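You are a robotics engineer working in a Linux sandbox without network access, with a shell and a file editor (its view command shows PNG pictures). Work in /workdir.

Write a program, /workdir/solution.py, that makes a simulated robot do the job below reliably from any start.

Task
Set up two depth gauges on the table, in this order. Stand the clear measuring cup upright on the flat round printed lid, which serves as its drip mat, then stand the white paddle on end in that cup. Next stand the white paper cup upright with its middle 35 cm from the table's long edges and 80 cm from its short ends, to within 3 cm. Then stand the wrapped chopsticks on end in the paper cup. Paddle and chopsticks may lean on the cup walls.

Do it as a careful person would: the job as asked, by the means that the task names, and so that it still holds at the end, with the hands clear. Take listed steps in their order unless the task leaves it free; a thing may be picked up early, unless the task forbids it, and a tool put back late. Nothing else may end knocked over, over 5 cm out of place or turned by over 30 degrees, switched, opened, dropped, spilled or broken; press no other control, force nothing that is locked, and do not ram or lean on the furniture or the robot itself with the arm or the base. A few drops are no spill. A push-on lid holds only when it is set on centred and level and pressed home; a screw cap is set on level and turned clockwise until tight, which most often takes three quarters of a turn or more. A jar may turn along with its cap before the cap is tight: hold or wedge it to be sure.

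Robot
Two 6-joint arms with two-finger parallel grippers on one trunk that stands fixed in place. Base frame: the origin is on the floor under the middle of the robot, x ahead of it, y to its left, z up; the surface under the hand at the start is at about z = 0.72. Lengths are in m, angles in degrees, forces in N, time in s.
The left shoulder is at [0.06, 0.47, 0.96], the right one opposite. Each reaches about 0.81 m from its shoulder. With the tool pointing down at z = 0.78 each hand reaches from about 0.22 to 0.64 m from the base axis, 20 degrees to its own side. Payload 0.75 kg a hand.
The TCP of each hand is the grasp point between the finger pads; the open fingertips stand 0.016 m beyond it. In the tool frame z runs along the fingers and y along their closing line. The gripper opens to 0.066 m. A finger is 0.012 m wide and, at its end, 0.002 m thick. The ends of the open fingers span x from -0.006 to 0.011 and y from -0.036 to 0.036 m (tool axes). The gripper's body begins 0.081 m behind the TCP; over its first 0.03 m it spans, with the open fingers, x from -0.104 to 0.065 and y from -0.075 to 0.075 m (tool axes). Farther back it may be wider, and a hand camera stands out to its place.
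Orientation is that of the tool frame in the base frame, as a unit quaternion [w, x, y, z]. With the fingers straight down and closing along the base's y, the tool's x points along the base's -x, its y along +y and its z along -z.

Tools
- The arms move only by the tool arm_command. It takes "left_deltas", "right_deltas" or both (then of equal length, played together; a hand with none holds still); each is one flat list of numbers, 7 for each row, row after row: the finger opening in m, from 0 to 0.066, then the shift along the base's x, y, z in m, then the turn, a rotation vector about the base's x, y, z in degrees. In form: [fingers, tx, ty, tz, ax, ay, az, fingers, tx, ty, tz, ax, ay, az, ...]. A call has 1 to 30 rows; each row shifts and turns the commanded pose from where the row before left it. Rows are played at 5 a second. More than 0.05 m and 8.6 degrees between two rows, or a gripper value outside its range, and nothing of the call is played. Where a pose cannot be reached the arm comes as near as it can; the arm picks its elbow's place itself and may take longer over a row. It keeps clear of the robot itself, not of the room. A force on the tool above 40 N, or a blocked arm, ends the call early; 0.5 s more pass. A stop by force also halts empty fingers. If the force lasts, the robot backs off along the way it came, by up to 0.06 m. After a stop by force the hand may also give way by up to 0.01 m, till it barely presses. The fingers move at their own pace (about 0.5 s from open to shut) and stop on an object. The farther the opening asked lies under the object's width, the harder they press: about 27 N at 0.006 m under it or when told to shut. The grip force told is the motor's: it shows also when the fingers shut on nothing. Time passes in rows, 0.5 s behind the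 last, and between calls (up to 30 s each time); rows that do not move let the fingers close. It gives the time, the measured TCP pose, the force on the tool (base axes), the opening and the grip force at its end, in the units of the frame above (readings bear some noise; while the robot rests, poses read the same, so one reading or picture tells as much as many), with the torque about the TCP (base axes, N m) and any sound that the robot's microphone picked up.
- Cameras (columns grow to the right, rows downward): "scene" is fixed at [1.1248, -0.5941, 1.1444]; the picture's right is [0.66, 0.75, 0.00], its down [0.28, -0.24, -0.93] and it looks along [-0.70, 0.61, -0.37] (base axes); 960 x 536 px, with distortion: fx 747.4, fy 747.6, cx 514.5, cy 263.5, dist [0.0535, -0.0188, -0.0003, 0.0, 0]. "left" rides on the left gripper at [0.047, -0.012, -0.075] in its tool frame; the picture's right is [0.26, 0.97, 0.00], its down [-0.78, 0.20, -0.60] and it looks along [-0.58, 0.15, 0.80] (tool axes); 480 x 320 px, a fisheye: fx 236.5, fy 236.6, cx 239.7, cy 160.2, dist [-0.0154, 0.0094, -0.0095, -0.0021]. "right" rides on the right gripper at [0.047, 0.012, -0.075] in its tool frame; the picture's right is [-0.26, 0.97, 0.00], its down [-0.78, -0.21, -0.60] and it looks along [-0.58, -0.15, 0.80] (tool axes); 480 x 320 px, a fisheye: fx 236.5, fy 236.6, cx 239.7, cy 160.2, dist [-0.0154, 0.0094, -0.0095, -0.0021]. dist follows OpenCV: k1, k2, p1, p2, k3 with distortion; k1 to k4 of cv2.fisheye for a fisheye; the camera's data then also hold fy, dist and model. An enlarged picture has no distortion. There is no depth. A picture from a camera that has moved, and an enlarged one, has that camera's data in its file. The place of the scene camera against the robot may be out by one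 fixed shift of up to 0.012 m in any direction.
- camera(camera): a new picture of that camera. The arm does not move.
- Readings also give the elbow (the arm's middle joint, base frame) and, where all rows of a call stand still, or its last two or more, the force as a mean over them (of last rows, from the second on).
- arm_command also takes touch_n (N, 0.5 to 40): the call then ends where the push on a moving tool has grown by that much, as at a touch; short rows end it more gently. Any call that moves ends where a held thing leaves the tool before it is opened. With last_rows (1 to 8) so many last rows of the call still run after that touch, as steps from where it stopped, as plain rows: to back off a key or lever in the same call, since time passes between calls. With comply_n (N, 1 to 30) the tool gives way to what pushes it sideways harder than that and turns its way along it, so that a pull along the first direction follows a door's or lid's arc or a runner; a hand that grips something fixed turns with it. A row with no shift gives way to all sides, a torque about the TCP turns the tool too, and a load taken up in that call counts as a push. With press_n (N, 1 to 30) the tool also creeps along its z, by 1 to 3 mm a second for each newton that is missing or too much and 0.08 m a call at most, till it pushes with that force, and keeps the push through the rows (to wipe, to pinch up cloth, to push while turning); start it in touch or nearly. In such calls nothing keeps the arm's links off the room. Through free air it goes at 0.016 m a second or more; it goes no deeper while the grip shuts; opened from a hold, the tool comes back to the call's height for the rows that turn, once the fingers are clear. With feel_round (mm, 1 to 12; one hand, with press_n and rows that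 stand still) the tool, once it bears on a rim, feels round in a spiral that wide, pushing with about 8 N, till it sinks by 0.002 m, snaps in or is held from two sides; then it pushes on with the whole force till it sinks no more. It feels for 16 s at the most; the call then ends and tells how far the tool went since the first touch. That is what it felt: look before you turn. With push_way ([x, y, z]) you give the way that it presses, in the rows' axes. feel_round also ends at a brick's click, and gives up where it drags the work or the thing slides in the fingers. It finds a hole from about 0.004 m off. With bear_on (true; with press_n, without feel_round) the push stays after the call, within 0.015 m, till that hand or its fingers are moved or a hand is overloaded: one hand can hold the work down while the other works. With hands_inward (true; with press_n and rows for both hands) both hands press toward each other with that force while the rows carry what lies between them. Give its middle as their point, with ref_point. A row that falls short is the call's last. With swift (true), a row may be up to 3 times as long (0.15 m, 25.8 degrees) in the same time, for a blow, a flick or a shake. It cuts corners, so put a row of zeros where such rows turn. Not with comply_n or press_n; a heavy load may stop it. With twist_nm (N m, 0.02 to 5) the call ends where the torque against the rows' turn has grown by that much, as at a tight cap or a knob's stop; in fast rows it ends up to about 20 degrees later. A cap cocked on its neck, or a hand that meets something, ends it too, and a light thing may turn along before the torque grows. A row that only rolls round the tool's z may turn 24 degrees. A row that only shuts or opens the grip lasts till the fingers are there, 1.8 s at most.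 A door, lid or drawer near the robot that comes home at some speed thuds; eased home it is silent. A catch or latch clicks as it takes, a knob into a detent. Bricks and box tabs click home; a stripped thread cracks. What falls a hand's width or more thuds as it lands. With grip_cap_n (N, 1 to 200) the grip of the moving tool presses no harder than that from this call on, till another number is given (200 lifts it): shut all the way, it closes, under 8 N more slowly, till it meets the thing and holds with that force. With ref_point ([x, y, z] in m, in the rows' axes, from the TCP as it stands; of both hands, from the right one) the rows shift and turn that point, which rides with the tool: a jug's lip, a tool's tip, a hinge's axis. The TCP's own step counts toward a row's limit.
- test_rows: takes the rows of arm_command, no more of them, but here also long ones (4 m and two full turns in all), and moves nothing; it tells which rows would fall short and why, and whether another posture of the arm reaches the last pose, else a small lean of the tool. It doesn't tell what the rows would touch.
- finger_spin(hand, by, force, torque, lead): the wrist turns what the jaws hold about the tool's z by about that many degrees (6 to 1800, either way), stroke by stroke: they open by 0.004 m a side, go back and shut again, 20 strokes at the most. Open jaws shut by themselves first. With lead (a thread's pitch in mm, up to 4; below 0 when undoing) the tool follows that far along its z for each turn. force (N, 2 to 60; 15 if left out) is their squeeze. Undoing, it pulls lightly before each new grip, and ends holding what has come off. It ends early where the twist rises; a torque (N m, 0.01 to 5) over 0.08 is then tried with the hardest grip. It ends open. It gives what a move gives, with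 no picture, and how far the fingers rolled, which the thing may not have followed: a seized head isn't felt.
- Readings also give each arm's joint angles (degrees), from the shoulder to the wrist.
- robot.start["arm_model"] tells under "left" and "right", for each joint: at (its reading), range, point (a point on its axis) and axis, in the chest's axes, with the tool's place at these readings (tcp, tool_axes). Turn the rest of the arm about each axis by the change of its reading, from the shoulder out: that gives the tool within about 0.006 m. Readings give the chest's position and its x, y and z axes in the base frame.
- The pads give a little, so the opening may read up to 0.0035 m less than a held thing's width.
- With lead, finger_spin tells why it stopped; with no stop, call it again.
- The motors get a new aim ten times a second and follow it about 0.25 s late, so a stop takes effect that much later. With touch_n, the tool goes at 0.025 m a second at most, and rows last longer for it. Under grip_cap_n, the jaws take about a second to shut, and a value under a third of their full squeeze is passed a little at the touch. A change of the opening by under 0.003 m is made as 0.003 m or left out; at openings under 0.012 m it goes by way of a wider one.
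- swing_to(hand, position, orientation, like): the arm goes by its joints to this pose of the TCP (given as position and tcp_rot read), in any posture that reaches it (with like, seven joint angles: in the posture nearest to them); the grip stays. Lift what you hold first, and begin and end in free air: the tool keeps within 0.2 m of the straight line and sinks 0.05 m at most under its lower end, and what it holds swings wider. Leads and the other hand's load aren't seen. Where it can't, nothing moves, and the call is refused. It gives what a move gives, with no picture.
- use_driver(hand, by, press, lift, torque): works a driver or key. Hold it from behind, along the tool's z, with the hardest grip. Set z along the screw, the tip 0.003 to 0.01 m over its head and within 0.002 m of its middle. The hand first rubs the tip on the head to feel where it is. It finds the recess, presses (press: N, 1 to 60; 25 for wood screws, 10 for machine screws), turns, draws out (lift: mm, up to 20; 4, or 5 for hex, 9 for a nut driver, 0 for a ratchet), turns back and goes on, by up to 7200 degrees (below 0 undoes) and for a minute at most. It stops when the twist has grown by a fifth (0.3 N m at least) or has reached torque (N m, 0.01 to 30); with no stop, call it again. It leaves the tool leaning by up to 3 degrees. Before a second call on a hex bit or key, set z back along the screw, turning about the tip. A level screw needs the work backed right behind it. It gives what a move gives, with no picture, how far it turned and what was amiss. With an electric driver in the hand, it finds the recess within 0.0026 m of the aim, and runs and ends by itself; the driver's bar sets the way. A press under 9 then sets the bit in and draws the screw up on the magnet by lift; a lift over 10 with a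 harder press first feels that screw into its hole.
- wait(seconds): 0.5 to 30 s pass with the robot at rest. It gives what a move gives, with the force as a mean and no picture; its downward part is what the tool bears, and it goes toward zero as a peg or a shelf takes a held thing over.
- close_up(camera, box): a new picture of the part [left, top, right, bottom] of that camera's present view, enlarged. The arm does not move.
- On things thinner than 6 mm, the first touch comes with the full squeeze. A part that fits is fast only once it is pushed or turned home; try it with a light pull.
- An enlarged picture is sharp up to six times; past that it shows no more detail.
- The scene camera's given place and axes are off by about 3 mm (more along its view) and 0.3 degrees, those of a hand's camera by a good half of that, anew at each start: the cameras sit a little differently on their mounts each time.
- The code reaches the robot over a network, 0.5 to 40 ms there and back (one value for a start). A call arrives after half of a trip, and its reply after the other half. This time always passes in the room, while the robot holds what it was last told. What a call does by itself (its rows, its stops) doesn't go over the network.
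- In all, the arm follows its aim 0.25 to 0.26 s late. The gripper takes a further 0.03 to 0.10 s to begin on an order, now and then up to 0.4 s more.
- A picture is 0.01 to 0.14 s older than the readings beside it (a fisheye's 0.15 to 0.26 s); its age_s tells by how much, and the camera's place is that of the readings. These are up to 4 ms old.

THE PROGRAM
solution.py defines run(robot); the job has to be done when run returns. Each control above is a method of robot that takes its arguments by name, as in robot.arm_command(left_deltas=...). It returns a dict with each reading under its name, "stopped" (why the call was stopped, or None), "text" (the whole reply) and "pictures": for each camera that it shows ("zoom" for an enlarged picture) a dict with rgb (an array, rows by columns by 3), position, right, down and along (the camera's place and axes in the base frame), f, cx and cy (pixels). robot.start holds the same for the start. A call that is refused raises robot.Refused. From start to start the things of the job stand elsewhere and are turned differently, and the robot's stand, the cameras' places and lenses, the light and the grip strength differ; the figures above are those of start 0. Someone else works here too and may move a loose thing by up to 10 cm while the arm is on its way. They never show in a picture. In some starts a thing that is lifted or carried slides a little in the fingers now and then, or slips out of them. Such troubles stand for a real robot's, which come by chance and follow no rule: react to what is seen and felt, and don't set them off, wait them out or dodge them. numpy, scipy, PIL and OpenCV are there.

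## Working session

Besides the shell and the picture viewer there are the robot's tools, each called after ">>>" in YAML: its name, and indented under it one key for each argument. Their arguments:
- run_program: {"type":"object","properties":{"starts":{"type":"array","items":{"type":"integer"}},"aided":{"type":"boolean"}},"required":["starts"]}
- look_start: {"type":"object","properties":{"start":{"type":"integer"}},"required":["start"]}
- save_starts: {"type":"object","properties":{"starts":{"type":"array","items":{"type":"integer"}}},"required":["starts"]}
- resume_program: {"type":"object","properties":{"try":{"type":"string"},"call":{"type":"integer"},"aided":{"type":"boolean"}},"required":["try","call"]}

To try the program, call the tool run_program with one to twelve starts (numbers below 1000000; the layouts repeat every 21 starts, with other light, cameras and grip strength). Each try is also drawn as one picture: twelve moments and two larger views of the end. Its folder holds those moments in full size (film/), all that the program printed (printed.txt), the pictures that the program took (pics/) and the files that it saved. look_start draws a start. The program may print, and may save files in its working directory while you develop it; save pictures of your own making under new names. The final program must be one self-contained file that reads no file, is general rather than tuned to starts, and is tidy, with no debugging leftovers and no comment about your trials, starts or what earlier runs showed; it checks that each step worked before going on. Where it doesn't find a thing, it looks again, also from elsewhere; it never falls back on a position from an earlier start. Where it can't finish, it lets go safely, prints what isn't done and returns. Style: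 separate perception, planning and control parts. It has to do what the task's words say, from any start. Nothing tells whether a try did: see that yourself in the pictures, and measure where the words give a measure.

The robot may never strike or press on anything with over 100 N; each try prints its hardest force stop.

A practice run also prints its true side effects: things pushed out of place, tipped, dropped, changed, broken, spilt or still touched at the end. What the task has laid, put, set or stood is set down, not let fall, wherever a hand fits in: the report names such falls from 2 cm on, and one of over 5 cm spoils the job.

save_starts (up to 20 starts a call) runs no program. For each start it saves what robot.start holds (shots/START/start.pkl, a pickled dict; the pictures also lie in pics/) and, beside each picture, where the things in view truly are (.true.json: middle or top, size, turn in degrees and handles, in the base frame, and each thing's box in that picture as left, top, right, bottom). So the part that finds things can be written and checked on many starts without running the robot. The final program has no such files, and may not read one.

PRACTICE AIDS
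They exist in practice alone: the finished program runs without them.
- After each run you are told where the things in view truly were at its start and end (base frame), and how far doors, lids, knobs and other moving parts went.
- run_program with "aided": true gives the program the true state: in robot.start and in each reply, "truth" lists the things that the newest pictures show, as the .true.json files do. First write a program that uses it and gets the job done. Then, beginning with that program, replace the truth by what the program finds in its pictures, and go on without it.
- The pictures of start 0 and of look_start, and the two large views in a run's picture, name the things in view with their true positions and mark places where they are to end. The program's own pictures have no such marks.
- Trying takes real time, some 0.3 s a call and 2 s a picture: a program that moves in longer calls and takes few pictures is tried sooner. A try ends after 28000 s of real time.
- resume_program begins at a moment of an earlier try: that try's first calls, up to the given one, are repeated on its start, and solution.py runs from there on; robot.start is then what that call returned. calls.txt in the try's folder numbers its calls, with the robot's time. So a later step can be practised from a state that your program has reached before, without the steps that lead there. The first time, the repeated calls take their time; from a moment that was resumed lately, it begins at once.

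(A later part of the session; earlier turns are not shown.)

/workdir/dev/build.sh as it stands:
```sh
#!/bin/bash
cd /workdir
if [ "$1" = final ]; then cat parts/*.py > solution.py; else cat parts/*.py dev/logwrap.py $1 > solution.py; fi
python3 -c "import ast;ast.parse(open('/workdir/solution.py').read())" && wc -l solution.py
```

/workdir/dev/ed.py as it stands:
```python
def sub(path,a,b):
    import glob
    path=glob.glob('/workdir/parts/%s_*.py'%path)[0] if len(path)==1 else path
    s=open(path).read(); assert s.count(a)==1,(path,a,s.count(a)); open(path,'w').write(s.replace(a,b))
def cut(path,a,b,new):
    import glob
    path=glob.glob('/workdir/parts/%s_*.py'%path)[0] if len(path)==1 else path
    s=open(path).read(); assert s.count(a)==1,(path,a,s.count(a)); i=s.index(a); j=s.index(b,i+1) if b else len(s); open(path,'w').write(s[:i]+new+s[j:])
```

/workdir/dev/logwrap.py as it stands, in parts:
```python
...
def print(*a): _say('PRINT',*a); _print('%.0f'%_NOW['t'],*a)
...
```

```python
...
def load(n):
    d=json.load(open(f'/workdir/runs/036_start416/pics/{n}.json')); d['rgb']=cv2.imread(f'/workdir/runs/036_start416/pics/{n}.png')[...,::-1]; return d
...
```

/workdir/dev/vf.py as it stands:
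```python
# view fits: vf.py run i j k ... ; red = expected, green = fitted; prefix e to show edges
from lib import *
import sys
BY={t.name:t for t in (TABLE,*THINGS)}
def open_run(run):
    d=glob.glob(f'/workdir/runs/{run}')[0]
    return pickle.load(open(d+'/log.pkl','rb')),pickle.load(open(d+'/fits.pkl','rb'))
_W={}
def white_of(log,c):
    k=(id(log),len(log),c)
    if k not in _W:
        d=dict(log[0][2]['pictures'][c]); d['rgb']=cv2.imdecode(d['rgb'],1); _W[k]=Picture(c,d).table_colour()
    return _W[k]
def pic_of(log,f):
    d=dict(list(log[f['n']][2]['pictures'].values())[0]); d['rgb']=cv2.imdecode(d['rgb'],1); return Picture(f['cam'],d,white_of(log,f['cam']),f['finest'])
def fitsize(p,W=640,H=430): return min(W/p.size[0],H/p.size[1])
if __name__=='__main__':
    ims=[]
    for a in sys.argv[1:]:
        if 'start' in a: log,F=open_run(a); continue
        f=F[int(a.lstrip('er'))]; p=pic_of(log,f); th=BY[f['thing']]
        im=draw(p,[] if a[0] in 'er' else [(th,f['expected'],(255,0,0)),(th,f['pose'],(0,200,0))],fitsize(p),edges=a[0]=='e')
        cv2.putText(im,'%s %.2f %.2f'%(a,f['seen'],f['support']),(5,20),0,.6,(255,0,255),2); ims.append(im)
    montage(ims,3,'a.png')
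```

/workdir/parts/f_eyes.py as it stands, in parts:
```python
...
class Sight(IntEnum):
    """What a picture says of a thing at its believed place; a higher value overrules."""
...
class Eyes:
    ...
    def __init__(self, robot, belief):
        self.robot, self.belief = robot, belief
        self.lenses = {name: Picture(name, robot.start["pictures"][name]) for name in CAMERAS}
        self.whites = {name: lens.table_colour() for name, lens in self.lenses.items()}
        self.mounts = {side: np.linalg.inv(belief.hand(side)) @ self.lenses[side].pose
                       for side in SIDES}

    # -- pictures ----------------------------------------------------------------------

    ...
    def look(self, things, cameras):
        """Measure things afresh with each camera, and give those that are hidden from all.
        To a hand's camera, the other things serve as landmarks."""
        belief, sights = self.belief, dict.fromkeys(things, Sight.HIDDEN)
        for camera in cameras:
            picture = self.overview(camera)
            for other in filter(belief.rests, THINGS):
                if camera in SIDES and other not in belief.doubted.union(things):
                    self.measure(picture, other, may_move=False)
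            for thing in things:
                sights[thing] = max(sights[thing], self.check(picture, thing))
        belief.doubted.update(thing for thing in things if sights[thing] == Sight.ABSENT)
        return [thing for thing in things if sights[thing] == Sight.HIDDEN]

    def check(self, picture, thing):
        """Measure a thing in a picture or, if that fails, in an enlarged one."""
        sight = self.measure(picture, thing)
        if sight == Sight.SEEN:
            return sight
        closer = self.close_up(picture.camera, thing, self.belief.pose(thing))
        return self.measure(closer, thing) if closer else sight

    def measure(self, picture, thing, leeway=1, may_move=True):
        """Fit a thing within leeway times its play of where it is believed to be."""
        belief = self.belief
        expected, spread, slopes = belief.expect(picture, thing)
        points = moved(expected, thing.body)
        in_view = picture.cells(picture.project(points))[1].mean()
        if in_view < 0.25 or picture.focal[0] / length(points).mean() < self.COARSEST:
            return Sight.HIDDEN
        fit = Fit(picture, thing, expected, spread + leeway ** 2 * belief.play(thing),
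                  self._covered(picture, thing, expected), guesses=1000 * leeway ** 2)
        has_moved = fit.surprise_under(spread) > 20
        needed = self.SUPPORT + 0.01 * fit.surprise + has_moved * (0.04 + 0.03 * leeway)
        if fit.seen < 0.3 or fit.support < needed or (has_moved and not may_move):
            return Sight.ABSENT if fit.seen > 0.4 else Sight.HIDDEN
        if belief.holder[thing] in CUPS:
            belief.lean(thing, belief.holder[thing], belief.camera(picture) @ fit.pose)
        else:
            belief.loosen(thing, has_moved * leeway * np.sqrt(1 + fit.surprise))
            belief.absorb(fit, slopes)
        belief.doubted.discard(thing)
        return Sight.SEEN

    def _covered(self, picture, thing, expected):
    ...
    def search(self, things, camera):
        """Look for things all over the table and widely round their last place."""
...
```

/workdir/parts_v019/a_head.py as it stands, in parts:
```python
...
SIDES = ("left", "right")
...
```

```bash
cd /workdir/dev; cat > t_over.py <<'E'
import glob,re,pickle,os,sys
lo=int(sys.argv[1]) if len(sys.argv)>1 else 15
for d in sorted(glob.glob('/workdir/runs/0[1-9]*_start*')):
    if not os.path.exists(d+'/fits.pkl') or int(os.path.basename(d)[:3])<lo: continue
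    F=pickle.load(open(d+'/fits.pkl','rb')); last={}
    for l in open(d+'/trace.txt'):
        if ' move ' in l or 'LOCATE' in l: last={}
        m=re.search(r'(\S+) #(\d+) +fit(\d+) (\w)\w (\w+) +seen (\S+) sup (\S+) .*tint (\S+) \[(.*?)\]( LOOSE)? OK .*err (\[.*?\]) tilt (\S+)',l)
        if not m: continue
        if m[4]!='s': last[m[5]]=m
        elif m[10] and m[5] in last:
            a=last[m[5]]
            print(os.path.basename(d)[:3]+os.path.basename(d)[8:],m[1],m[5][:4],str(F[int(m[3])]['held'])[0],'|',a[6],a[7],'L' if a[10] else '-',a[11],a[12],'|',m[6],m[7],m[11],m[12])
E
python3 t_over.py
```

```text
015t112 149.1 pape r | 0.61 0.93 - [4.8 1.6 -0.1] 4.0/4 | 0.93 0.89 [-7.9 7.9 -6.5] 5.0/4
015t114 226.5 chop l | 0.60 0.89 - [5.1 1.5 3.3] 117.6/116 | 0.88 0.95 [1.7 -1.0 -1.7] 117.0/116
015t114 231.5 chop l | 0.61 0.84 - [2.5 2.8 3.0] 115.0/114 | 0.90 0.91 [2.2 -1.8 -1.5] 115.4/114
015t119 258.8 chop r | 0.60 0.80 - [-5.3 5.5 6.1] 7.6/1 | 0.95 0.83 [-3.3 1.8 -0.3] 4.4/1
015t120 117.6 meas N | 0.58 0.71 L [-3.8 0.4 0.9] 0.0/0 | 1.00 0.86 [0.4 -3.9 1.2] 0.0/0
015t120 145.9 pape l | 0.54 0.77 - [1.7 -3.5 0.6] 3.4/2 | 0.96 0.83 [-2.2 13.0 -3.1] 2.5/2
015t121 94.3 meas r | 0.74 0.87 - [3.9 1.8 -1.3] 1.8/0 | 0.78 0.71 [3.0 0.4 -1.7] 3.2/0
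015t121 345.1 chop l | 0.48 0.92 - [-5.6 -2.5 0.3] 67.4/71 | 0.97 0.84 [1.6 1.0 0.6] 71.9/71
015t121 348.6 chop l | 0.55 0.90 - [-5.9 -2.2 0.8] 59.6/64 | 0.96 0.74 [1.4 1.3 -0.1] 64.6/64
015t122 55.2 meas r | 0.64 0.88 - [5.8 1.6 -3.8] 2.6/0 | 0.82 0.83 [2.7 0.6 -0.4] 0.4/0
015t122 326.9 pape N | 0.87 1.00 L [3.3 1.4 1.8] 0.0/0 | 1.00 0.96 [14.8 -6.0 3.1] 0.0/0
015t122 330.6 pape N | 0.70 1.00 L [5.0 0.8 3.2] 0.0/0 | 0.96 0.88 [15.9 -6.8 3.7] 0.0/0
015t122 337.2 pape r | 0.49 0.89 - [4.6 0.3 3.8] 2.0/1 | 0.83 0.74 [3.8 1.8 -0.8] 1.6/1
015t123 56.8 lid N | 0.65 0.92 - [3.0 5.6 0.3] 0.0/0 | 0.71 0.93 [3.4 0.3 0.4] 0.0/0
015t123 86.0 padd N | 0.73 0.95 L [-11.4 5.0 -0.7] 0.0/0 | 0.99 0.96 [2.3 0.7 -1.7] 0.0/0
015t124 252.5 chop r | 0.62 0.94 - [0.8 -1.2 -2.0] 114.9/114 | 0.31 0.75 [2.9 -8.0 16.9] 115.3/114
015t125 54.4 meas r | 0.65 0.74 - [2.5 2.1 -4.6] 5.2/7 | 0.88 0.80 [-3.3 -1.6 -0.7] 6.5/7
016t123 217.0 padd r | 0.87 0.87 - [2.8 0.6 1.2] 0.2/0 | 0.98 0.76 [-0.6 -7.0 -3.8] 5.0/0
016t123 223.1 meas N | 0.62 0.66 - [-14.6 26.3 1.0] 0.0/0 | 0.99 0.84 [2.2 0.7 0.1] 0.0/0
016t123 232.0 padd r | 0.78 0.79 - [1.6 5.8 2.2] 4.9/4 | 1.00 0.88 [0.2 -11.2 -2.9] 8.4/4
016t123 604.5 chop l | 0.55 0.96 - [2.4 3.7 0.8] 117.0/116 | 0.59 0.83 [-2.5 -3.5 12.9] 125.2/116
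019t127 257.8 chop l | 0.54 0.88 - [-1.1 1.1 4.4] 3.9/0 | 1.00 0.85 [1.1 1.7 -1.3] 1.2/0
019t130 48.8 meas r | 0.69 0.82 - [4.8 2.8 -0.1] 1.1/1 | 0.94 0.75 [9.4 -0.0 2.1] 2.3/1
019t131 173.3 meas N | 0.57 0.62 - [2.4 1.2 1.3] 0.0/0 | 1.00 0.86 [0.8 3.5 1.4] 0.0/0
019t132 85.8 padd l | 0.55 0.88 - [-0.6 -1.9 -1.0] 1.4/1 | 0.62 0.80 [-10.4 -11.6 1.4] 11.6/1
019t132 97.1 padd l | 0.56 0.84 - [0.6 0.0 -2.8] 0.2/1 | 1.00 0.78 [-4.0 -5.9 -3.3] 2.8/1
019t132 239.5 chop l | 0.59 0.93 - [0.4 2.7 -0.7] 115.2/115 | 0.70 0.77 [1.8 3.2 3.9] 112.8/115
019t134 127.8 padd l | 0.59 0.87 - [-1.8 -0.6 -0.7] 0.6/1 | 0.52 0.84 [3.2 -12.9 0.4] 4.9/1
019t134 200.8 meas N | 0.57 0.75 - [2.1 0.5 1.2] 0.0/0 | 1.00 0.86 [-0.2 0.6 1.2] 0.0/0
019t136 181.2 padd r | 0.63 0.90 - [0.9 1.8 -1.4] 0.9/1 | 0.63 0.77 [2.6 7.9 -8.4] 3.1/1
019t139 275.9 chop l | 0.54 0.83 - [4.7 9.0 2.8] 57.4/66 | 0.92 0.77 [4.8 0.8 -0.3] 63.5/66
022t219 153.3 meas N | 0.62 0.80 L [-7.9 -18.3 1.1] 0.0/0 | 1.00 0.96 [-3.2 4.9 0.5] 0.0/0
032t123 273.1 padd r | 0.85 0.90 - [2.2 2.1 0.8] 0.6/0 | 0.98 0.78 [-0.8 -4.9 -3.9] 5.0/0
034t312 153.3 padd r | 0.65 0.88 - [-1.8 -1.9 4.7] 110.4/111 | 0.93 0.72 [0.1 0.3 -2.6] 108.9/111
034t314 312.1 chop l | 0.58 0.91 - [-2.7 -3.0 -1.1] 1.3/0 | 0.96 0.91 [-2.2 -6.1 1.2] 0.9/0
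034t315 232.1 chop l | 0.52 0.84 - [0.3 5.6 10.3] 9.7/2 | 0.92 0.86 [0.6 3.5 -0.4] 2.0/2
034t317 253.6 chop l | 0.78 0.74 L [-3.3 -8.3 7.2] 123.4/114 | 0.92 0.94 [1.4 1.9 -1.4] 114.5/114
034t319 153.7 pape r | 0.62 0.85 - [2.9 0.1 -1.2] 2.9/1 | 0.94 0.81 [2.3 4.4 -0.1] 0.8/1
034t320 226.7 pape r | 0.53 0.68 - [7.5 0.1 0.8] 3.0/1 | 0.80 0.81 [5.9 -1.9 4.6] 4.1/1
034t320 302.4 chop l | 0.62 0.88 - [1.5 -0.1 -1.4] 115.7/114 | 1.00 0.92 [1.8 0.9 -2.2] 115.9/114
034t321 42.7 meas r | 0.74 0.85 - [1.7 -0.4 -0.5] 1.2/0 | 0.95 0.87 [5.4 1.3 3.8] 2.0/0
037t416 329.0 chop l | 0.63 0.74 - [-0.4 3.5 -1.4] 4.8/0 | 0.96 0.73 [-3.7 -1.9 -3.3] 2.0/0
037t416 339.6 chop l | 0.57 0.79 - [-4.3 -20.3 8.3] 122.1/113 | 0.53 0.71 [-2.0 -4.4 -1.4] 112.9/113
037t416 353.9 pape N | 0.32 0.80 - [-7.0 -0.1 -2.3] 0.0/3 | 0.36 0.76 [-1.8 -4.6 -2.2] 0.0/3
041t11 101.5 padd l | 0.76 0.80 - [1.8 -7.3 -0.5] 0.8/0 | 0.54 0.75 [-0.0 -12.2 10.7] 7.3/0
041t11 272.8 chop l | 0.62 0.87 - [-1.1 -4.8 0.5] 115.7/115 | 0.57 0.86 [1.5 -9.8 -7.8] 119.1/115
041t20 207.5 meas N | 0.54 0.76 - [1.4 -5.8 1.1] 0.0/0 | 0.95 0.84 [-3.2 -7.7 1.2] 0.0/0
041t22 262.2 chop l | 0.58 0.87 - [-3.0 0.7 4.6] 115.0/113 | 0.44 0.74 [-3.3 -16.0 21.2] 131.4/113
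041t29 52.2 meas r | 0.52 0.89 - [-5.3 -1.7 3.2] 4.2/5 | 0.75 0.78 [-6.7 -5.6 4.0] 3.6/5
041t29 167.0 padd r | 0.78 0.85 - [0.5 1.4 0.0] 110.9/110 | 0.73 0.81 [0.8 1.9 2.4] 109.0/110
041t29 268.9 chop l | 0.54 0.90 - [-0.3 1.4 -0.8] 64.1/64 | 0.86 0.85 [4.6 -0.0 9.3] 64.1/64
041t38 45.9 meas r | 0.64 0.90 - [0.5 7.8 1.1] 5.7/6 | 0.94 0.89 [-1.4 2.7 0.9] 5.3/6
041t38 207.9 pape r | 0.65 0.94 - [1.3 0.2 0.6] 1.5/0 | 0.94 0.82 [1.1 7.1 0.9] 1.7/0
041t39 89.0 lid N | 0.52 0.86 - [0.3 -0.4 1.6] 0.0/0 | 0.73 0.96 [-1.4 -4.6 1.5] 0.0/0
041t39 141.1 padd l | 0.34 0.96 - [-0.9 -3.2 -3.6] 1.0/1 | 0.81 0.76 [0.3 -13.9 -5.9] 3.1/1
041t39 300.6 chop l | 0.67 0.84 L [2.1 -14.0 -4.1] 73.5/65 | 0.70 0.70 [-2.1 -8.0 -3.0] 72.9/65
041t416 36.2 meas N | 0.49 0.95 L [-3.1 0.0 2.9] 0.0/0 | 1.00 0.91 [-1.6 16.7 3.0] 0.0/0
041t416 39.8 meas N | 0.45 0.87 L [-3.1 -0.2 2.9] 0.0/0 | 1.00 0.88 [-1.2 18.1 2.9] 0.0/0
041t416 48.1 meas r | 0.64 0.84 - [-4.1 -0.3 1.8] 2.2/4 | 0.96 0.85 [-0.4 13.1 0.9] 4.4/3
041t416 167.4 meas N | 0.63 0.86 L [0.3 -5.0 2.1] 0.0/0 | 1.00 0.95 [-2.9 5.7 2.4] 0.0/0
041t416 171.6 meas N | 0.62 0.81 L [-1.3 -5.9 2.7] 0.0/0 | 1.00 0.93 [-2.8 5.1 2.4] 0.0/0
041t510 88.2 padd N | 0.59 0.91 L [8.4 4.3 0.0] 0.0/0 | 1.00 0.90 [-1.6 0.5 -0.3] 0.0/0
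041t510 239.0 chop l | 0.75 0.78 - [-2.8 0.2 -14.2] 8.1/2 | 1.00 0.83 [-0.3 -0.9 0.2] 1.3/2
041t516 190.3 chop N | 1.00 0.96 - [0.1 -1.6 0.6] 0.0/0 | 0.83 0.70 [-2.3 -1.3 0.6] 0.0/0
```

```bash
cd /workdir/dev; python3 - <<'E'
from ed import *
sub('f','''                       for side in SIDES}
''','''                       for side in SIDES}
        self.supports = {}      # of each thing's latest accepted fit
''')
sub('f','''        To a hand's camera, the other things serve as landmarks."""''','''        To a hand's camera, the other things serve as landmarks. It takes a better fit to
        contradict a camera that has just seen the thing."""''')
sub('f','''other, may_move=False)
            for thing in things:
                sights[thing] = max(sights[thing], self.check(picture, thing))
''','''other, to_beat=1)
            for thing in things:
                to_beat = self.supports[thing] if sights[thing] == Sight.SEEN else 0
                sights[thing] = max(sights[thing], self.check(picture, thing, to_beat))
''')
sub('f','''    def check(self, picture, thing):''','''    def check(self, picture, thing, to_beat=0):''')
sub('f','''        sight = self.measure(picture, thing)
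''','''        sight = self.measure(picture, thing, to_beat)
''')
sub('f','''self.measure(closer, thing) if closer''','''self.measure(closer, thing, to_beat) if closer''')
sub('f','''    def measure(self, picture, thing, leeway=1, may_move=True):
        """Fit a thing within leeway times its play of where it is believed to be."""''','''    def measure(self, picture, thing, to_beat=0, leeway=1):
        """Fit a thing within leeway times its play of where it is believed to be.
        A fit by which it has moved needs clearly more support than to_beat."""''')
sub('f','''        needed = self.SUPPORT + 0.01 * fit.surprise + has_moved * (0.04 + 0.03 * leeway)
        if fit.seen < 0.3 or fit.support < needed or (has_moved and not may_move):
''','''        needed = self.SUPPORT + 0.01 * fit.surprise
        if has_moved:
            needed = max(needed + 0.04 + 0.03 * leeway, to_beat + 0.02)
        if fit.seen < 0.3 or fit.support < needed:
''')
sub('f','''        belief.doubted.discard(thing)
        return Sight.SEEN''','''        belief.doubted.discard(thing)
        self.supports[thing] = fit.support
        return Sight.SEEN''')
E
cd ..; grep -n 'measure(' parts/*.py; dev/build.sh
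```

```text
parts/f_eyes.py:65:                    self.measure(picture, other, to_beat=1)
parts/f_eyes.py:74:        sight = self.measure(picture, thing, to_beat)
parts/f_eyes.py:78:        return self.measure(closer, thing, to_beat) if closer else sight
parts/f_eyes.py:80:    def measure(self, picture, thing, to_beat=0, leeway=1):
parts/f_eyes.py:133:            self.measure(picture, thing, leeway=3)
parts/f_eyes.py:138:            if self.measure(picture, thing) == Sight.SEEN:
1818 solution.py
```

>>> run_program:
  starts: [416,22,11,39,500,503,505,507,512,514,517,523]
  aided: true

```text
start 416: the program ran to its end; ended at 326 s after 230 calls; force stops 0; side effects: none; picture: runs/042_start416/film.png
truly, at the start (base frame, m): measuring cup middle [0.521, -0.313, 0.765], turned 84.0 degrees; moulded cup lid middle [0.671, -0.176, 0.722], turned 143.0 degrees; mixing paddle middle [0.55, 0.126, 0.724], turned -103.0 degrees; beaker top [0.521, -0.313, 0.724], turned 84.0 degrees; paper cup middle [0.382, -0.306, 0.773], turned -161.0 degrees; first drawing table top [0.5, -0.05, 0.72], turned 180.0 degrees; wrapped chopsticks middle [0.377, 0.225, 0.722], turned 45.0 degrees; line cup top [0.382, -0.306, 0.724], turned -161.0 degrees; soup spoon middle [0.605, -0.585, 0.726], turned 180.0 degrees
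truly, at the end (base frame, m): measuring cup middle [0.673, -0.18, 0.77], turned 24.0 degrees; moulded cup lid middle [0.672, -0.176, 0.722], turned 143.0 degrees; mixing paddle middle [0.658, -0.213, 0.825], turned 65.0 degrees; beaker top [0.673, -0.18, 0.729], turned 24.0 degrees; paper cup middle [0.501, -0.051, 0.773], turned -89.0 degrees; first drawing table top [0.5, -0.05, 0.72], turned 180.0 degrees; wrapped chopsticks middle [0.506, -0.021, 0.813], turned 83.0 degrees; line cup top [0.501, -0.051, 0.724], turned -89.0 degrees

start 22: the program ran to its end; ended at 329 s after 238 calls; force stops 0; side effects: none; picture: runs/042_start22/film.png
truly, at the start (base frame, m): measuring cup middle [0.761, -0.482, 0.765], turned 34.0 degrees; moulded cup lid middle [0.624, -0.145, 0.722], turned -155.0 degrees; mixing paddle middle [0.602, 0.266, 0.724], turned 34.0 degrees; beaker top [0.761, -0.482, 0.724], turned 34.0 degrees; paper cup middle [0.514, -0.272, 0.773], turned -1.0 degrees; first drawing table top [0.5, -0.1, 0.72], turned -180.0 degrees; wrapped chopsticks middle [0.338, 0.261, 0.722], turned -136.0 degrees; line cup top [0.514, -0.272, 0.724], turned -1.0 degrees
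truly, at the end (base frame, m): measuring cup middle [0.625, -0.146, 0.77], turned 60.0 degrees; moulded cup lid middle [0.624, -0.145, 0.722], turned -155.0 degrees; mixing paddle middle [0.662, -0.143, 0.824], turned -174.0 degrees; beaker top [0.625, -0.146, 0.729], turned 60.0 degrees; paper cup middle [0.499, -0.101, 0.773], turned 32.0 degrees; first drawing table top [0.5, -0.1, 0.72], turned -180.0 degrees; wrapped chopsticks middle [0.495, -0.07, 0.813], turned -90.0 degrees; line cup top [0.499, -0.101, 0.724], turned 32.0 degrees

start 11: the program ran to its end; ended at 315 s after 217 calls; force stops 0; side effects: none; picture: runs/042_start11/film.png
truly, at the start (base frame, m): measuring cup middle [0.636, -0.433, 0.765], turned -135.0 degrees; moulded cup lid middle [0.631, -0.193, 0.722], turned -135.0 degrees; mixing paddle middle [0.697, 0.262, 0.724], turned -66.0 degrees; beaker top [0.636, -0.433, 0.724], turned -135.0 degrees; paper cup middle [0.283, -0.26, 0.773], turned 96.0 degrees; first drawing table top [0.5, -0.05, 0.72], turned 180.0 degrees; wrapped chopsticks middle [0.314, 0.215, 0.722], turned -153.0 degrees; line cup top [0.283, -0.26, 0.724], turned 96.0 degrees; soup spoon middle [0.527, -0.55, 0.726], turned 180.0 degrees
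truly, at the end (base frame, m): measuring cup middle [0.642, -0.182, 0.77], turned -103.0 degrees; moulded cup lid middle [0.632, -0.193, 0.722], turned -135.0 degrees; mixing paddle middle [0.663, -0.151, 0.824], turned -125.0 degrees; beaker top [0.642, -0.182, 0.729], turned -103.0 degrees; paper cup middle [0.498, -0.049, 0.773], turned 18.0 degrees; first drawing table top [0.5, -0.05, 0.72], turned 180.0 degrees; wrapped chopsticks middle [0.496, -0.018, 0.813], turned -86.0 degrees; line cup top [0.498, -0.049, 0.724], turned 18.0 degrees; soup spoon middle [0.527, -0.55, 0.726], turned 180.0 degrees

start 39: the program ran to its end; ended at 302 s after 201 calls; force stops 0; side effects: none; picture: runs/042_start39/film.png
truly, at the start (base frame, m): measuring cup middle [0.683, -0.497, 0.765], turned -125.0 degrees; moulded cup lid middle [0.683, -0.296, 0.722], turned 36.0 degrees; mixing paddle middle [0.677, 0.211, 0.724], turned 93.0 degrees; beaker top [0.683, -0.497, 0.724], turned -125.0 degrees; paper cup middle [0.333, -0.372, 0.773], turned -117.0 degrees; first drawing table top [0.5, 0.0, 0.72], turned -180.0 degrees; wrapped chopsticks middle [0.425, 0.118, 0.722], turned 164.0 degrees; line cup top [0.333, -0.372, 0.724], turned -117.0 degrees
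truly, at the end (base frame, m): measuring cup middle [0.679, -0.294, 0.77], turned -116.0 degrees; moulded cup lid middle [0.683, -0.296, 0.722], turned 36.0 degrees; mixing paddle middle [0.649, -0.273, 0.824], turned -35.0 degrees; beaker top [0.679, -0.294, 0.729], turned -116.0 degrees; paper cup middle [0.499, 0.008, 0.773], turned -5.0 degrees; first drawing table top [0.5, 0.0, 0.72], turned -180.0 degrees; wrapped chopsticks middle [0.511, -0.02, 0.813], turned -67.0 degrees; line cup top [0.499, 0.008, 0.724], turned -5.0 degrees
34 Setback: the measuring cup moved.

start 500: the program ran to its end; ended at 388 s after 241 calls; force stops 0; side effects: none; picture: runs/042_start500/film.png
truly, at the start (base frame, m): measuring cup middle [0.521, -0.313, 0.765], turned 84.0 degrees; moulded cup lid middle [0.671, -0.176, 0.722], turned 143.0 degrees; mixing paddle middle [0.55, 0.126, 0.724], turned -103.0 degrees; beaker top [0.521, -0.313, 0.724], turned 84.0 degrees; paper cup middle [0.382, -0.306, 0.773], turned -161.0 degrees; first drawing table top [0.5, -0.05, 0.72], turned 180.0 degrees; wrapped chopsticks middle [0.377, 0.225, 0.722], turned 45.0 degrees; line cup top [0.382, -0.306, 0.724], turned -161.0 degrees
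truly, at the end (base frame, m): measuring cup middle [0.668, -0.177, 0.77], turned 22.0 degrees; moulded cup lid middle [0.671, -0.176, 0.722], turned 144.0 degrees; mixing paddle middle [0.648, -0.207, 0.825], turned 56.0 degrees; beaker top [0.668, -0.177, 0.729], turned 22.0 degrees; paper cup middle [0.502, -0.051, 0.773], turned -83.0 degrees; first drawing table top [0.5, -0.05, 0.72], turned 180.0 degrees; wrapped chopsticks middle [0.499, -0.02, 0.813], turned 96.0 degrees; line cup top [0.502, -0.051, 0.724], turned -83.0 degrees
199 Setback: the paddle slipped out of the fingers.
215 Setback: lost sight of the paddle.

start 503: the program ran to its end; ended at 278 s after 179 calls; force stops 0; side effects: none; picture: runs/042_start503/film.png
truly, at the start (base frame, m): measuring cup middle [0.747, -0.36, 0.765], turned 179.0 degrees; moulded cup lid middle [0.669, -0.242, 0.722], turned -174.0 degrees; mixing paddle middle [0.622, 0.313, 0.724], turned 17.0 degrees; beaker top [0.747, -0.36, 0.724], turned 179.0 degrees; paper cup middle [0.403, -0.297, 0.773], turned 59.0 degrees; first drawing table top [0.45, 0.0, 0.72], turned 180.0 degrees; wrapped chopsticks middle [0.399, 0.347, 0.722], turned -75.0 degrees; line cup top [0.403, -0.297, 0.724], turned 59.0 degrees; soup spoon middle [0.555, -0.572, 0.726], turned 180.0 degrees
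truly, at the end (base frame, m): measuring cup middle [0.676, -0.25, 0.77], turned -164.0 degrees; moulded cup lid middle [0.671, -0.244, 0.722], turned -173.0 degrees; mixing paddle middle [0.662, -0.284, 0.824], turned 68.0 degrees; beaker top [0.676, -0.25, 0.729], turned -164.0 degrees; paper cup middle [0.448, -0.003, 0.773], turned 140.0 degrees; first drawing table top [0.45, 0.0, 0.72], turned 180.0 degrees; wrapped chopsticks middle [0.478, -0.012, 0.813], turned 165.0 degrees; line cup top [0.448, -0.003, 0.724], turned 140.0 degrees; soup spoon middle [0.555, -0.572, 0.726], turned 180.0 degrees

start 505: the program ran to its end; ended at 309 s after 194 calls; force stops 0; side effects: none; picture: runs/042_start505/film.png
truly, at the start (base frame, m): measuring cup middle [0.761, -0.482, 0.765], turned 34.0 degrees; moulded cup lid middle [0.624, -0.145, 0.722], turned -155.0 degrees; mixing paddle middle [0.602, 0.266, 0.724], turned 34.0 degrees; beaker top [0.761, -0.482, 0.724], turned 34.0 degrees; paper cup middle [0.514, -0.272, 0.773], turned -1.0 degrees; first drawing table top [0.5, -0.1, 0.72], turned 180.0 degrees; wrapped chopsticks middle [0.338, 0.261, 0.722], turned -136.0 degrees; line cup top [0.514, -0.272, 0.724], turned -1.0 degrees
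truly, at the end (base frame, m): measuring cup middle [0.626, -0.141, 0.77], turned 11.0 degrees; moulded cup lid middle [0.624, -0.145, 0.722], turned -155.0 degrees; mixing paddle middle [0.646, -0.11, 0.824], turned -122.0 degrees; beaker top [0.626, -0.141, 0.729], turned 11.0 degrees; paper cup middle [0.498, -0.1, 0.773], turned 31.0 degrees; first drawing table top [0.5, -0.1, 0.72], turned 180.0 degrees; wrapped chopsticks middle [0.496, -0.069, 0.813], turned -89.0 degrees; line cup top [0.498, -0.1, 0.724], turned 31.0 degrees
134 Setback: lost sight of the paddle.

start 507: the program ran to its end; ended at 346 s after 223 calls; force stops 0; side effects: none; picture: runs/042_start507/film.png
truly, at the start (base frame, m): measuring cup middle [0.59, -0.469, 0.765], turned -179.0 degrees; moulded cup lid middle [0.663, -0.19, 0.722], turned 163.0 degrees; mixing paddle middle [0.546, 0.153, 0.724], turned -64.0 degrees; beaker top [0.59, -0.469, 0.724], turned -179.0 degrees; paper cup middle [0.265, -0.357, 0.773], turned 92.0 degrees; first drawing table top [0.5, -0.05, 0.72], turned -180.0 degrees; wrapped chopsticks middle [0.411, 0.116, 0.722], turned 89.0 degrees; line cup top [0.265, -0.357, 0.724], turned 92.0 degrees; soup spoon middle [0.555, -0.55, 0.726], turned 180.0 degrees
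truly, at the end (base frame, m): measuring cup middle [0.661, -0.192, 0.77], turned -123.0 degrees; moulded cup lid middle [0.662, -0.19, 0.722], turned 163.0 degrees; mixing paddle middle [0.633, -0.216, 0.824], turned 42.0 degrees; beaker top [0.661, -0.192, 0.729], turned -123.0 degrees; paper cup middle [0.502, -0.045, 0.773], turned -143.0 degrees; first drawing table top [0.5, -0.05, 0.72], turned -180.0 degrees; wrapped chopsticks middle [0.499, -0.015, 0.813], turned 94.0 degrees; line cup top [0.502, -0.045, 0.724], turned -143.0 degrees; soup spoon middle [0.555, -0.55, 0.726], turned 180.0 degrees
94 Setback: the paddle slipped out of the fingers.
177 Setback: the paddle slipped out of the fingers.

start 512: the program ran to its end; ended at 288 s after 185 calls; force stops 0; side effects: none; picture: runs/042_start512/film.png
truly, at the start (base frame, m): measuring cup middle [0.641, -0.374, 0.765], turned -171.0 degrees; moulded cup lid middle [0.692, -0.175, 0.722], turned 143.0 degrees; mixing paddle middle [0.616, 0.09, 0.724], turned -99.0 degrees; beaker top [0.641, -0.374, 0.724], turned -171.0 degrees; paper cup middle [0.412, -0.284, 0.773], turned -14.0 degrees; first drawing table top [0.55, 0.0, 0.72], turned -180.0 degrees; wrapped chopsticks middle [0.385, 0.263, 0.722], turned -46.0 degrees; line cup top [0.412, -0.284, 0.724], turned -14.0 degrees
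truly, at the end (base frame, m): measuring cup middle [0.687, -0.182, 0.77], turned 166.0 degrees; moulded cup lid middle [0.692, -0.175, 0.722], turned 143.0 degrees; mixing paddle middle [0.678, -0.218, 0.824], turned 76.0 degrees; beaker top [0.687, -0.182, 0.729], turned 166.0 degrees; paper cup middle [0.551, 0.002, 0.773], turned -93.0 degrees; first drawing table top [0.55, 0.0, 0.72], turned -180.0 degrees; wrapped chopsticks middle [0.561, -0.027, 0.813], turned 110.0 degrees; line cup top [0.551, 0.002, 0.724], turned -93.0 degrees

start 514: the program ran to its end; ended at 282 s after 193 calls; force stops 0; side effects: none; picture: runs/042_start514/film.png
truly, at the start (base frame, m): measuring cup middle [0.666, -0.506, 0.765], turned -25.0 degrees; moulded cup lid middle [0.577, -0.312, 0.722], turned 132.0 degrees; mixing paddle middle [0.532, 0.204, 0.724], turned -169.0 degrees; beaker top [0.666, -0.506, 0.724], turned -25.0 degrees; paper cup middle [0.409, -0.263, 0.773], turned 44.0 degrees; first drawing table top [0.5, -0.15, 0.72], turned -180.0 degrees; wrapped chopsticks middle [0.296, 0.011, 0.722], turned -159.0 degrees; line cup top [0.409, -0.263, 0.724], turned 44.0 degrees; soup spoon middle [0.567, -0.65, 0.726], turned 180.0 degrees
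truly, at the end (base frame, m): measuring cup middle [0.58, -0.307, 0.77], turned 10.0 degrees; moulded cup lid middle [0.579, -0.312, 0.722], turned 132.0 degrees; mixing paddle middle [0.608, -0.332, 0.824], turned 139.0 degrees; beaker top [0.58, -0.307, 0.729], turned 10.0 degrees; paper cup middle [0.499, -0.155, 0.773], turned 66.0 degrees; first drawing table top [0.5, -0.15, 0.72], turned -180.0 degrees; wrapped chopsticks middle [0.473, -0.139, 0.813], turned -29.0 degrees; line cup top [0.499, -0.155, 0.724], turned 66.0 degrees

start 517: the program ran to its end; ended at 292 s after 189 calls; force stops 0; side effects: none; picture: runs/042_start517/film.png
truly, at the start (base frame, m): measuring cup middle [0.736, -0.306, 0.765], turned 13.0 degrees; moulded cup lid middle [0.62, -0.105, 0.722], turned -124.0 degrees; mixing paddle middle [0.692, 0.201, 0.724], turned 117.0 degrees; beaker top [0.736, -0.306, 0.724], turned 13.0 degrees; paper cup middle [0.329, -0.356, 0.773], turned -10.0 degrees; first drawing table top [0.45, 0.0, 0.72], turned 180.0 degrees; wrapped chopsticks middle [0.383, 0.095, 0.722], turned 9.0 degrees; line cup top [0.329, -0.356, 0.724], turned -10.0 degrees
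truly, at the end (base frame, m): measuring cup middle [0.617, -0.112, 0.77], turned 27.0 degrees; moulded cup lid middle [0.62, -0.106, 0.722], turned -124.0 degrees; mixing paddle middle [0.609, -0.148, 0.824], turned 77.0 degrees; beaker top [0.617, -0.112, 0.729], turned 27.0 degrees; paper cup middle [0.448, 0.003, 0.773], turned 113.0 degrees; first drawing table top [0.45, 0.0, 0.72], turned 180.0 degrees; wrapped chopsticks middle [0.454, -0.027, 0.813], turned 97.0 degrees; line cup top [0.448, 0.003, 0.724], turned 113.0 degrees; soup spoon middle [0.555, -0.545, 0.726], turned 180.0 degrees

start 523: the program ran to its end; ended at 305 s after 198 calls; force stops 0; side effects: none; picture: runs/042_start523/film.png
truly, at the start (base frame, m): measuring cup middle [0.763, -0.395, 0.765], turned -108.0 degrees; moulded cup lid middle [0.496, -0.409, 0.722], turned 80.0 degrees; mixing paddle middle [0.566, 0.132, 0.724], turned 150.0 degrees; beaker top [0.763, -0.395, 0.724], turned -108.0 degrees; paper cup middle [0.334, -0.356, 0.773], turned 127.0 degrees; first drawing table top [0.5, 0.0, 0.72], turned -180.0 degrees; wrapped chopsticks middle [0.274, 0.15, 0.722], turned -52.0 degrees; line cup top [0.334, -0.356, 0.724], turned 127.0 degrees
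truly, at the end (base frame, m): measuring cup middle [0.502, -0.411, 0.77], turned -33.0 degrees; moulded cup lid middle [0.496, -0.409, 0.722], turned 79.0 degrees; mixing paddle middle [0.523, -0.442, 0.824], turned 124.0 degrees; beaker top [0.502, -0.411, 0.729], turned -33.0 degrees; paper cup middle [0.502, 0.003, 0.773], turned -73.0 degrees; first drawing table top [0.5, 0.0, 0.72], turned -180.0 degrees; wrapped chopsticks middle [0.529, -0.011, 0.813], turned -24.0 degrees; line cup top [0.502, 0.003, 0.724], turned -73.0 degrees
136 Setback: the paddle moved.
```

```bash
cd /workdir; cat dev/build.sh; cd dev; python3 health.py 042 2>&1 | tail -40
```

```text
#!/bin/bash
cd /workdir
if [ "$1" = final ]; then cat parts/*.py > solution.py; else cat parts/*.py dev/logwrap.py $1 > solution.py; fi
python3 -c "import ast;ast.parse(open('/workdir/solution.py').read())" && wc -l solution.py
042_start11 179.9 fit117 rw paddle err[-10.4 -9.5 1.9]; 261.8 fit177 sw chopst err[2.8 -12.4 -8.6]; 175 MOVE uring cup [ 8  9  0] tilt 0
042_start22 
042_start39 34 MOVE uring cup [-53 -15   0] tilt 0
042_start416 
042_start500 55.2 fit14 sz paper err[8.8 14.6 -0.1]; 55.2 fit16 sz measur err[6.9 15.5 1.7]; 215 MOVE ng paddle [ 85 -12   0] tilt 0
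042_start503 
042_start505 52.0 fit20 rw table err[18.3 -3.7 0.0]; 134 MOVE ng paddle [  6  55   0] tilt 0
042_start507 
042_start512 
042_start514 
042_start517 176 MOVE uring cup [-2 -6  0] tilt 0
042_start523 136 MOVE ng paddle [  8 -57   0] tilt 0
```

```bash
cd /workdir; ls; ls parts; wc -l parts/*.py; ls -d */ ; ls tries 2>/dev/null | tail -15
```

```text
dev
parts
parts_v007
parts_v010
parts_v012
parts_v019
pics
runs
shots
solution.py
start0
a_head.py
b_things.py
c_kin.py
d_picture.py
e_belief.py
f_eyes.py
g_plan.py
h_arm.py
i_job.py
  114 parts/a_head.py
  118 parts/b_things.py
   65 parts/c_kin.py
  255 parts/d_picture.py
  211 parts/e_belief.py
  173 parts/f_eyes.py
  394 parts/g_plan.py
  156 parts/h_arm.py
  250 parts/i_job.py
 1736 total
dev/
parts/
parts_v007/
parts_v010/
parts_v012/
parts_v019/
pics/
runs/
shots/
start0/
```

```bash
cd /workdir; ls runs | tail -30; ls runs/042_start11; cat runs/042_start11/printed.txt | cut -c1-200 | head -150
```

```text
036_start418
036_start419
036_start420
036_start421
036_start422
036_start423
037_start416
038_start416
041_start11
041_start20
041_start22
041_start29
041_start38
041_start39
041_start416
041_start510
041_start516
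041_start519
042_start11
042_start22
042_start39
042_start416
042_start500
042_start503
042_start505
042_start507
042_start512
042_start514
042_start517
042_start523
calls.txt
film
film.png
fits.pkl
log.pkl
pics
printed.txt
solution.py
trace.txt
```

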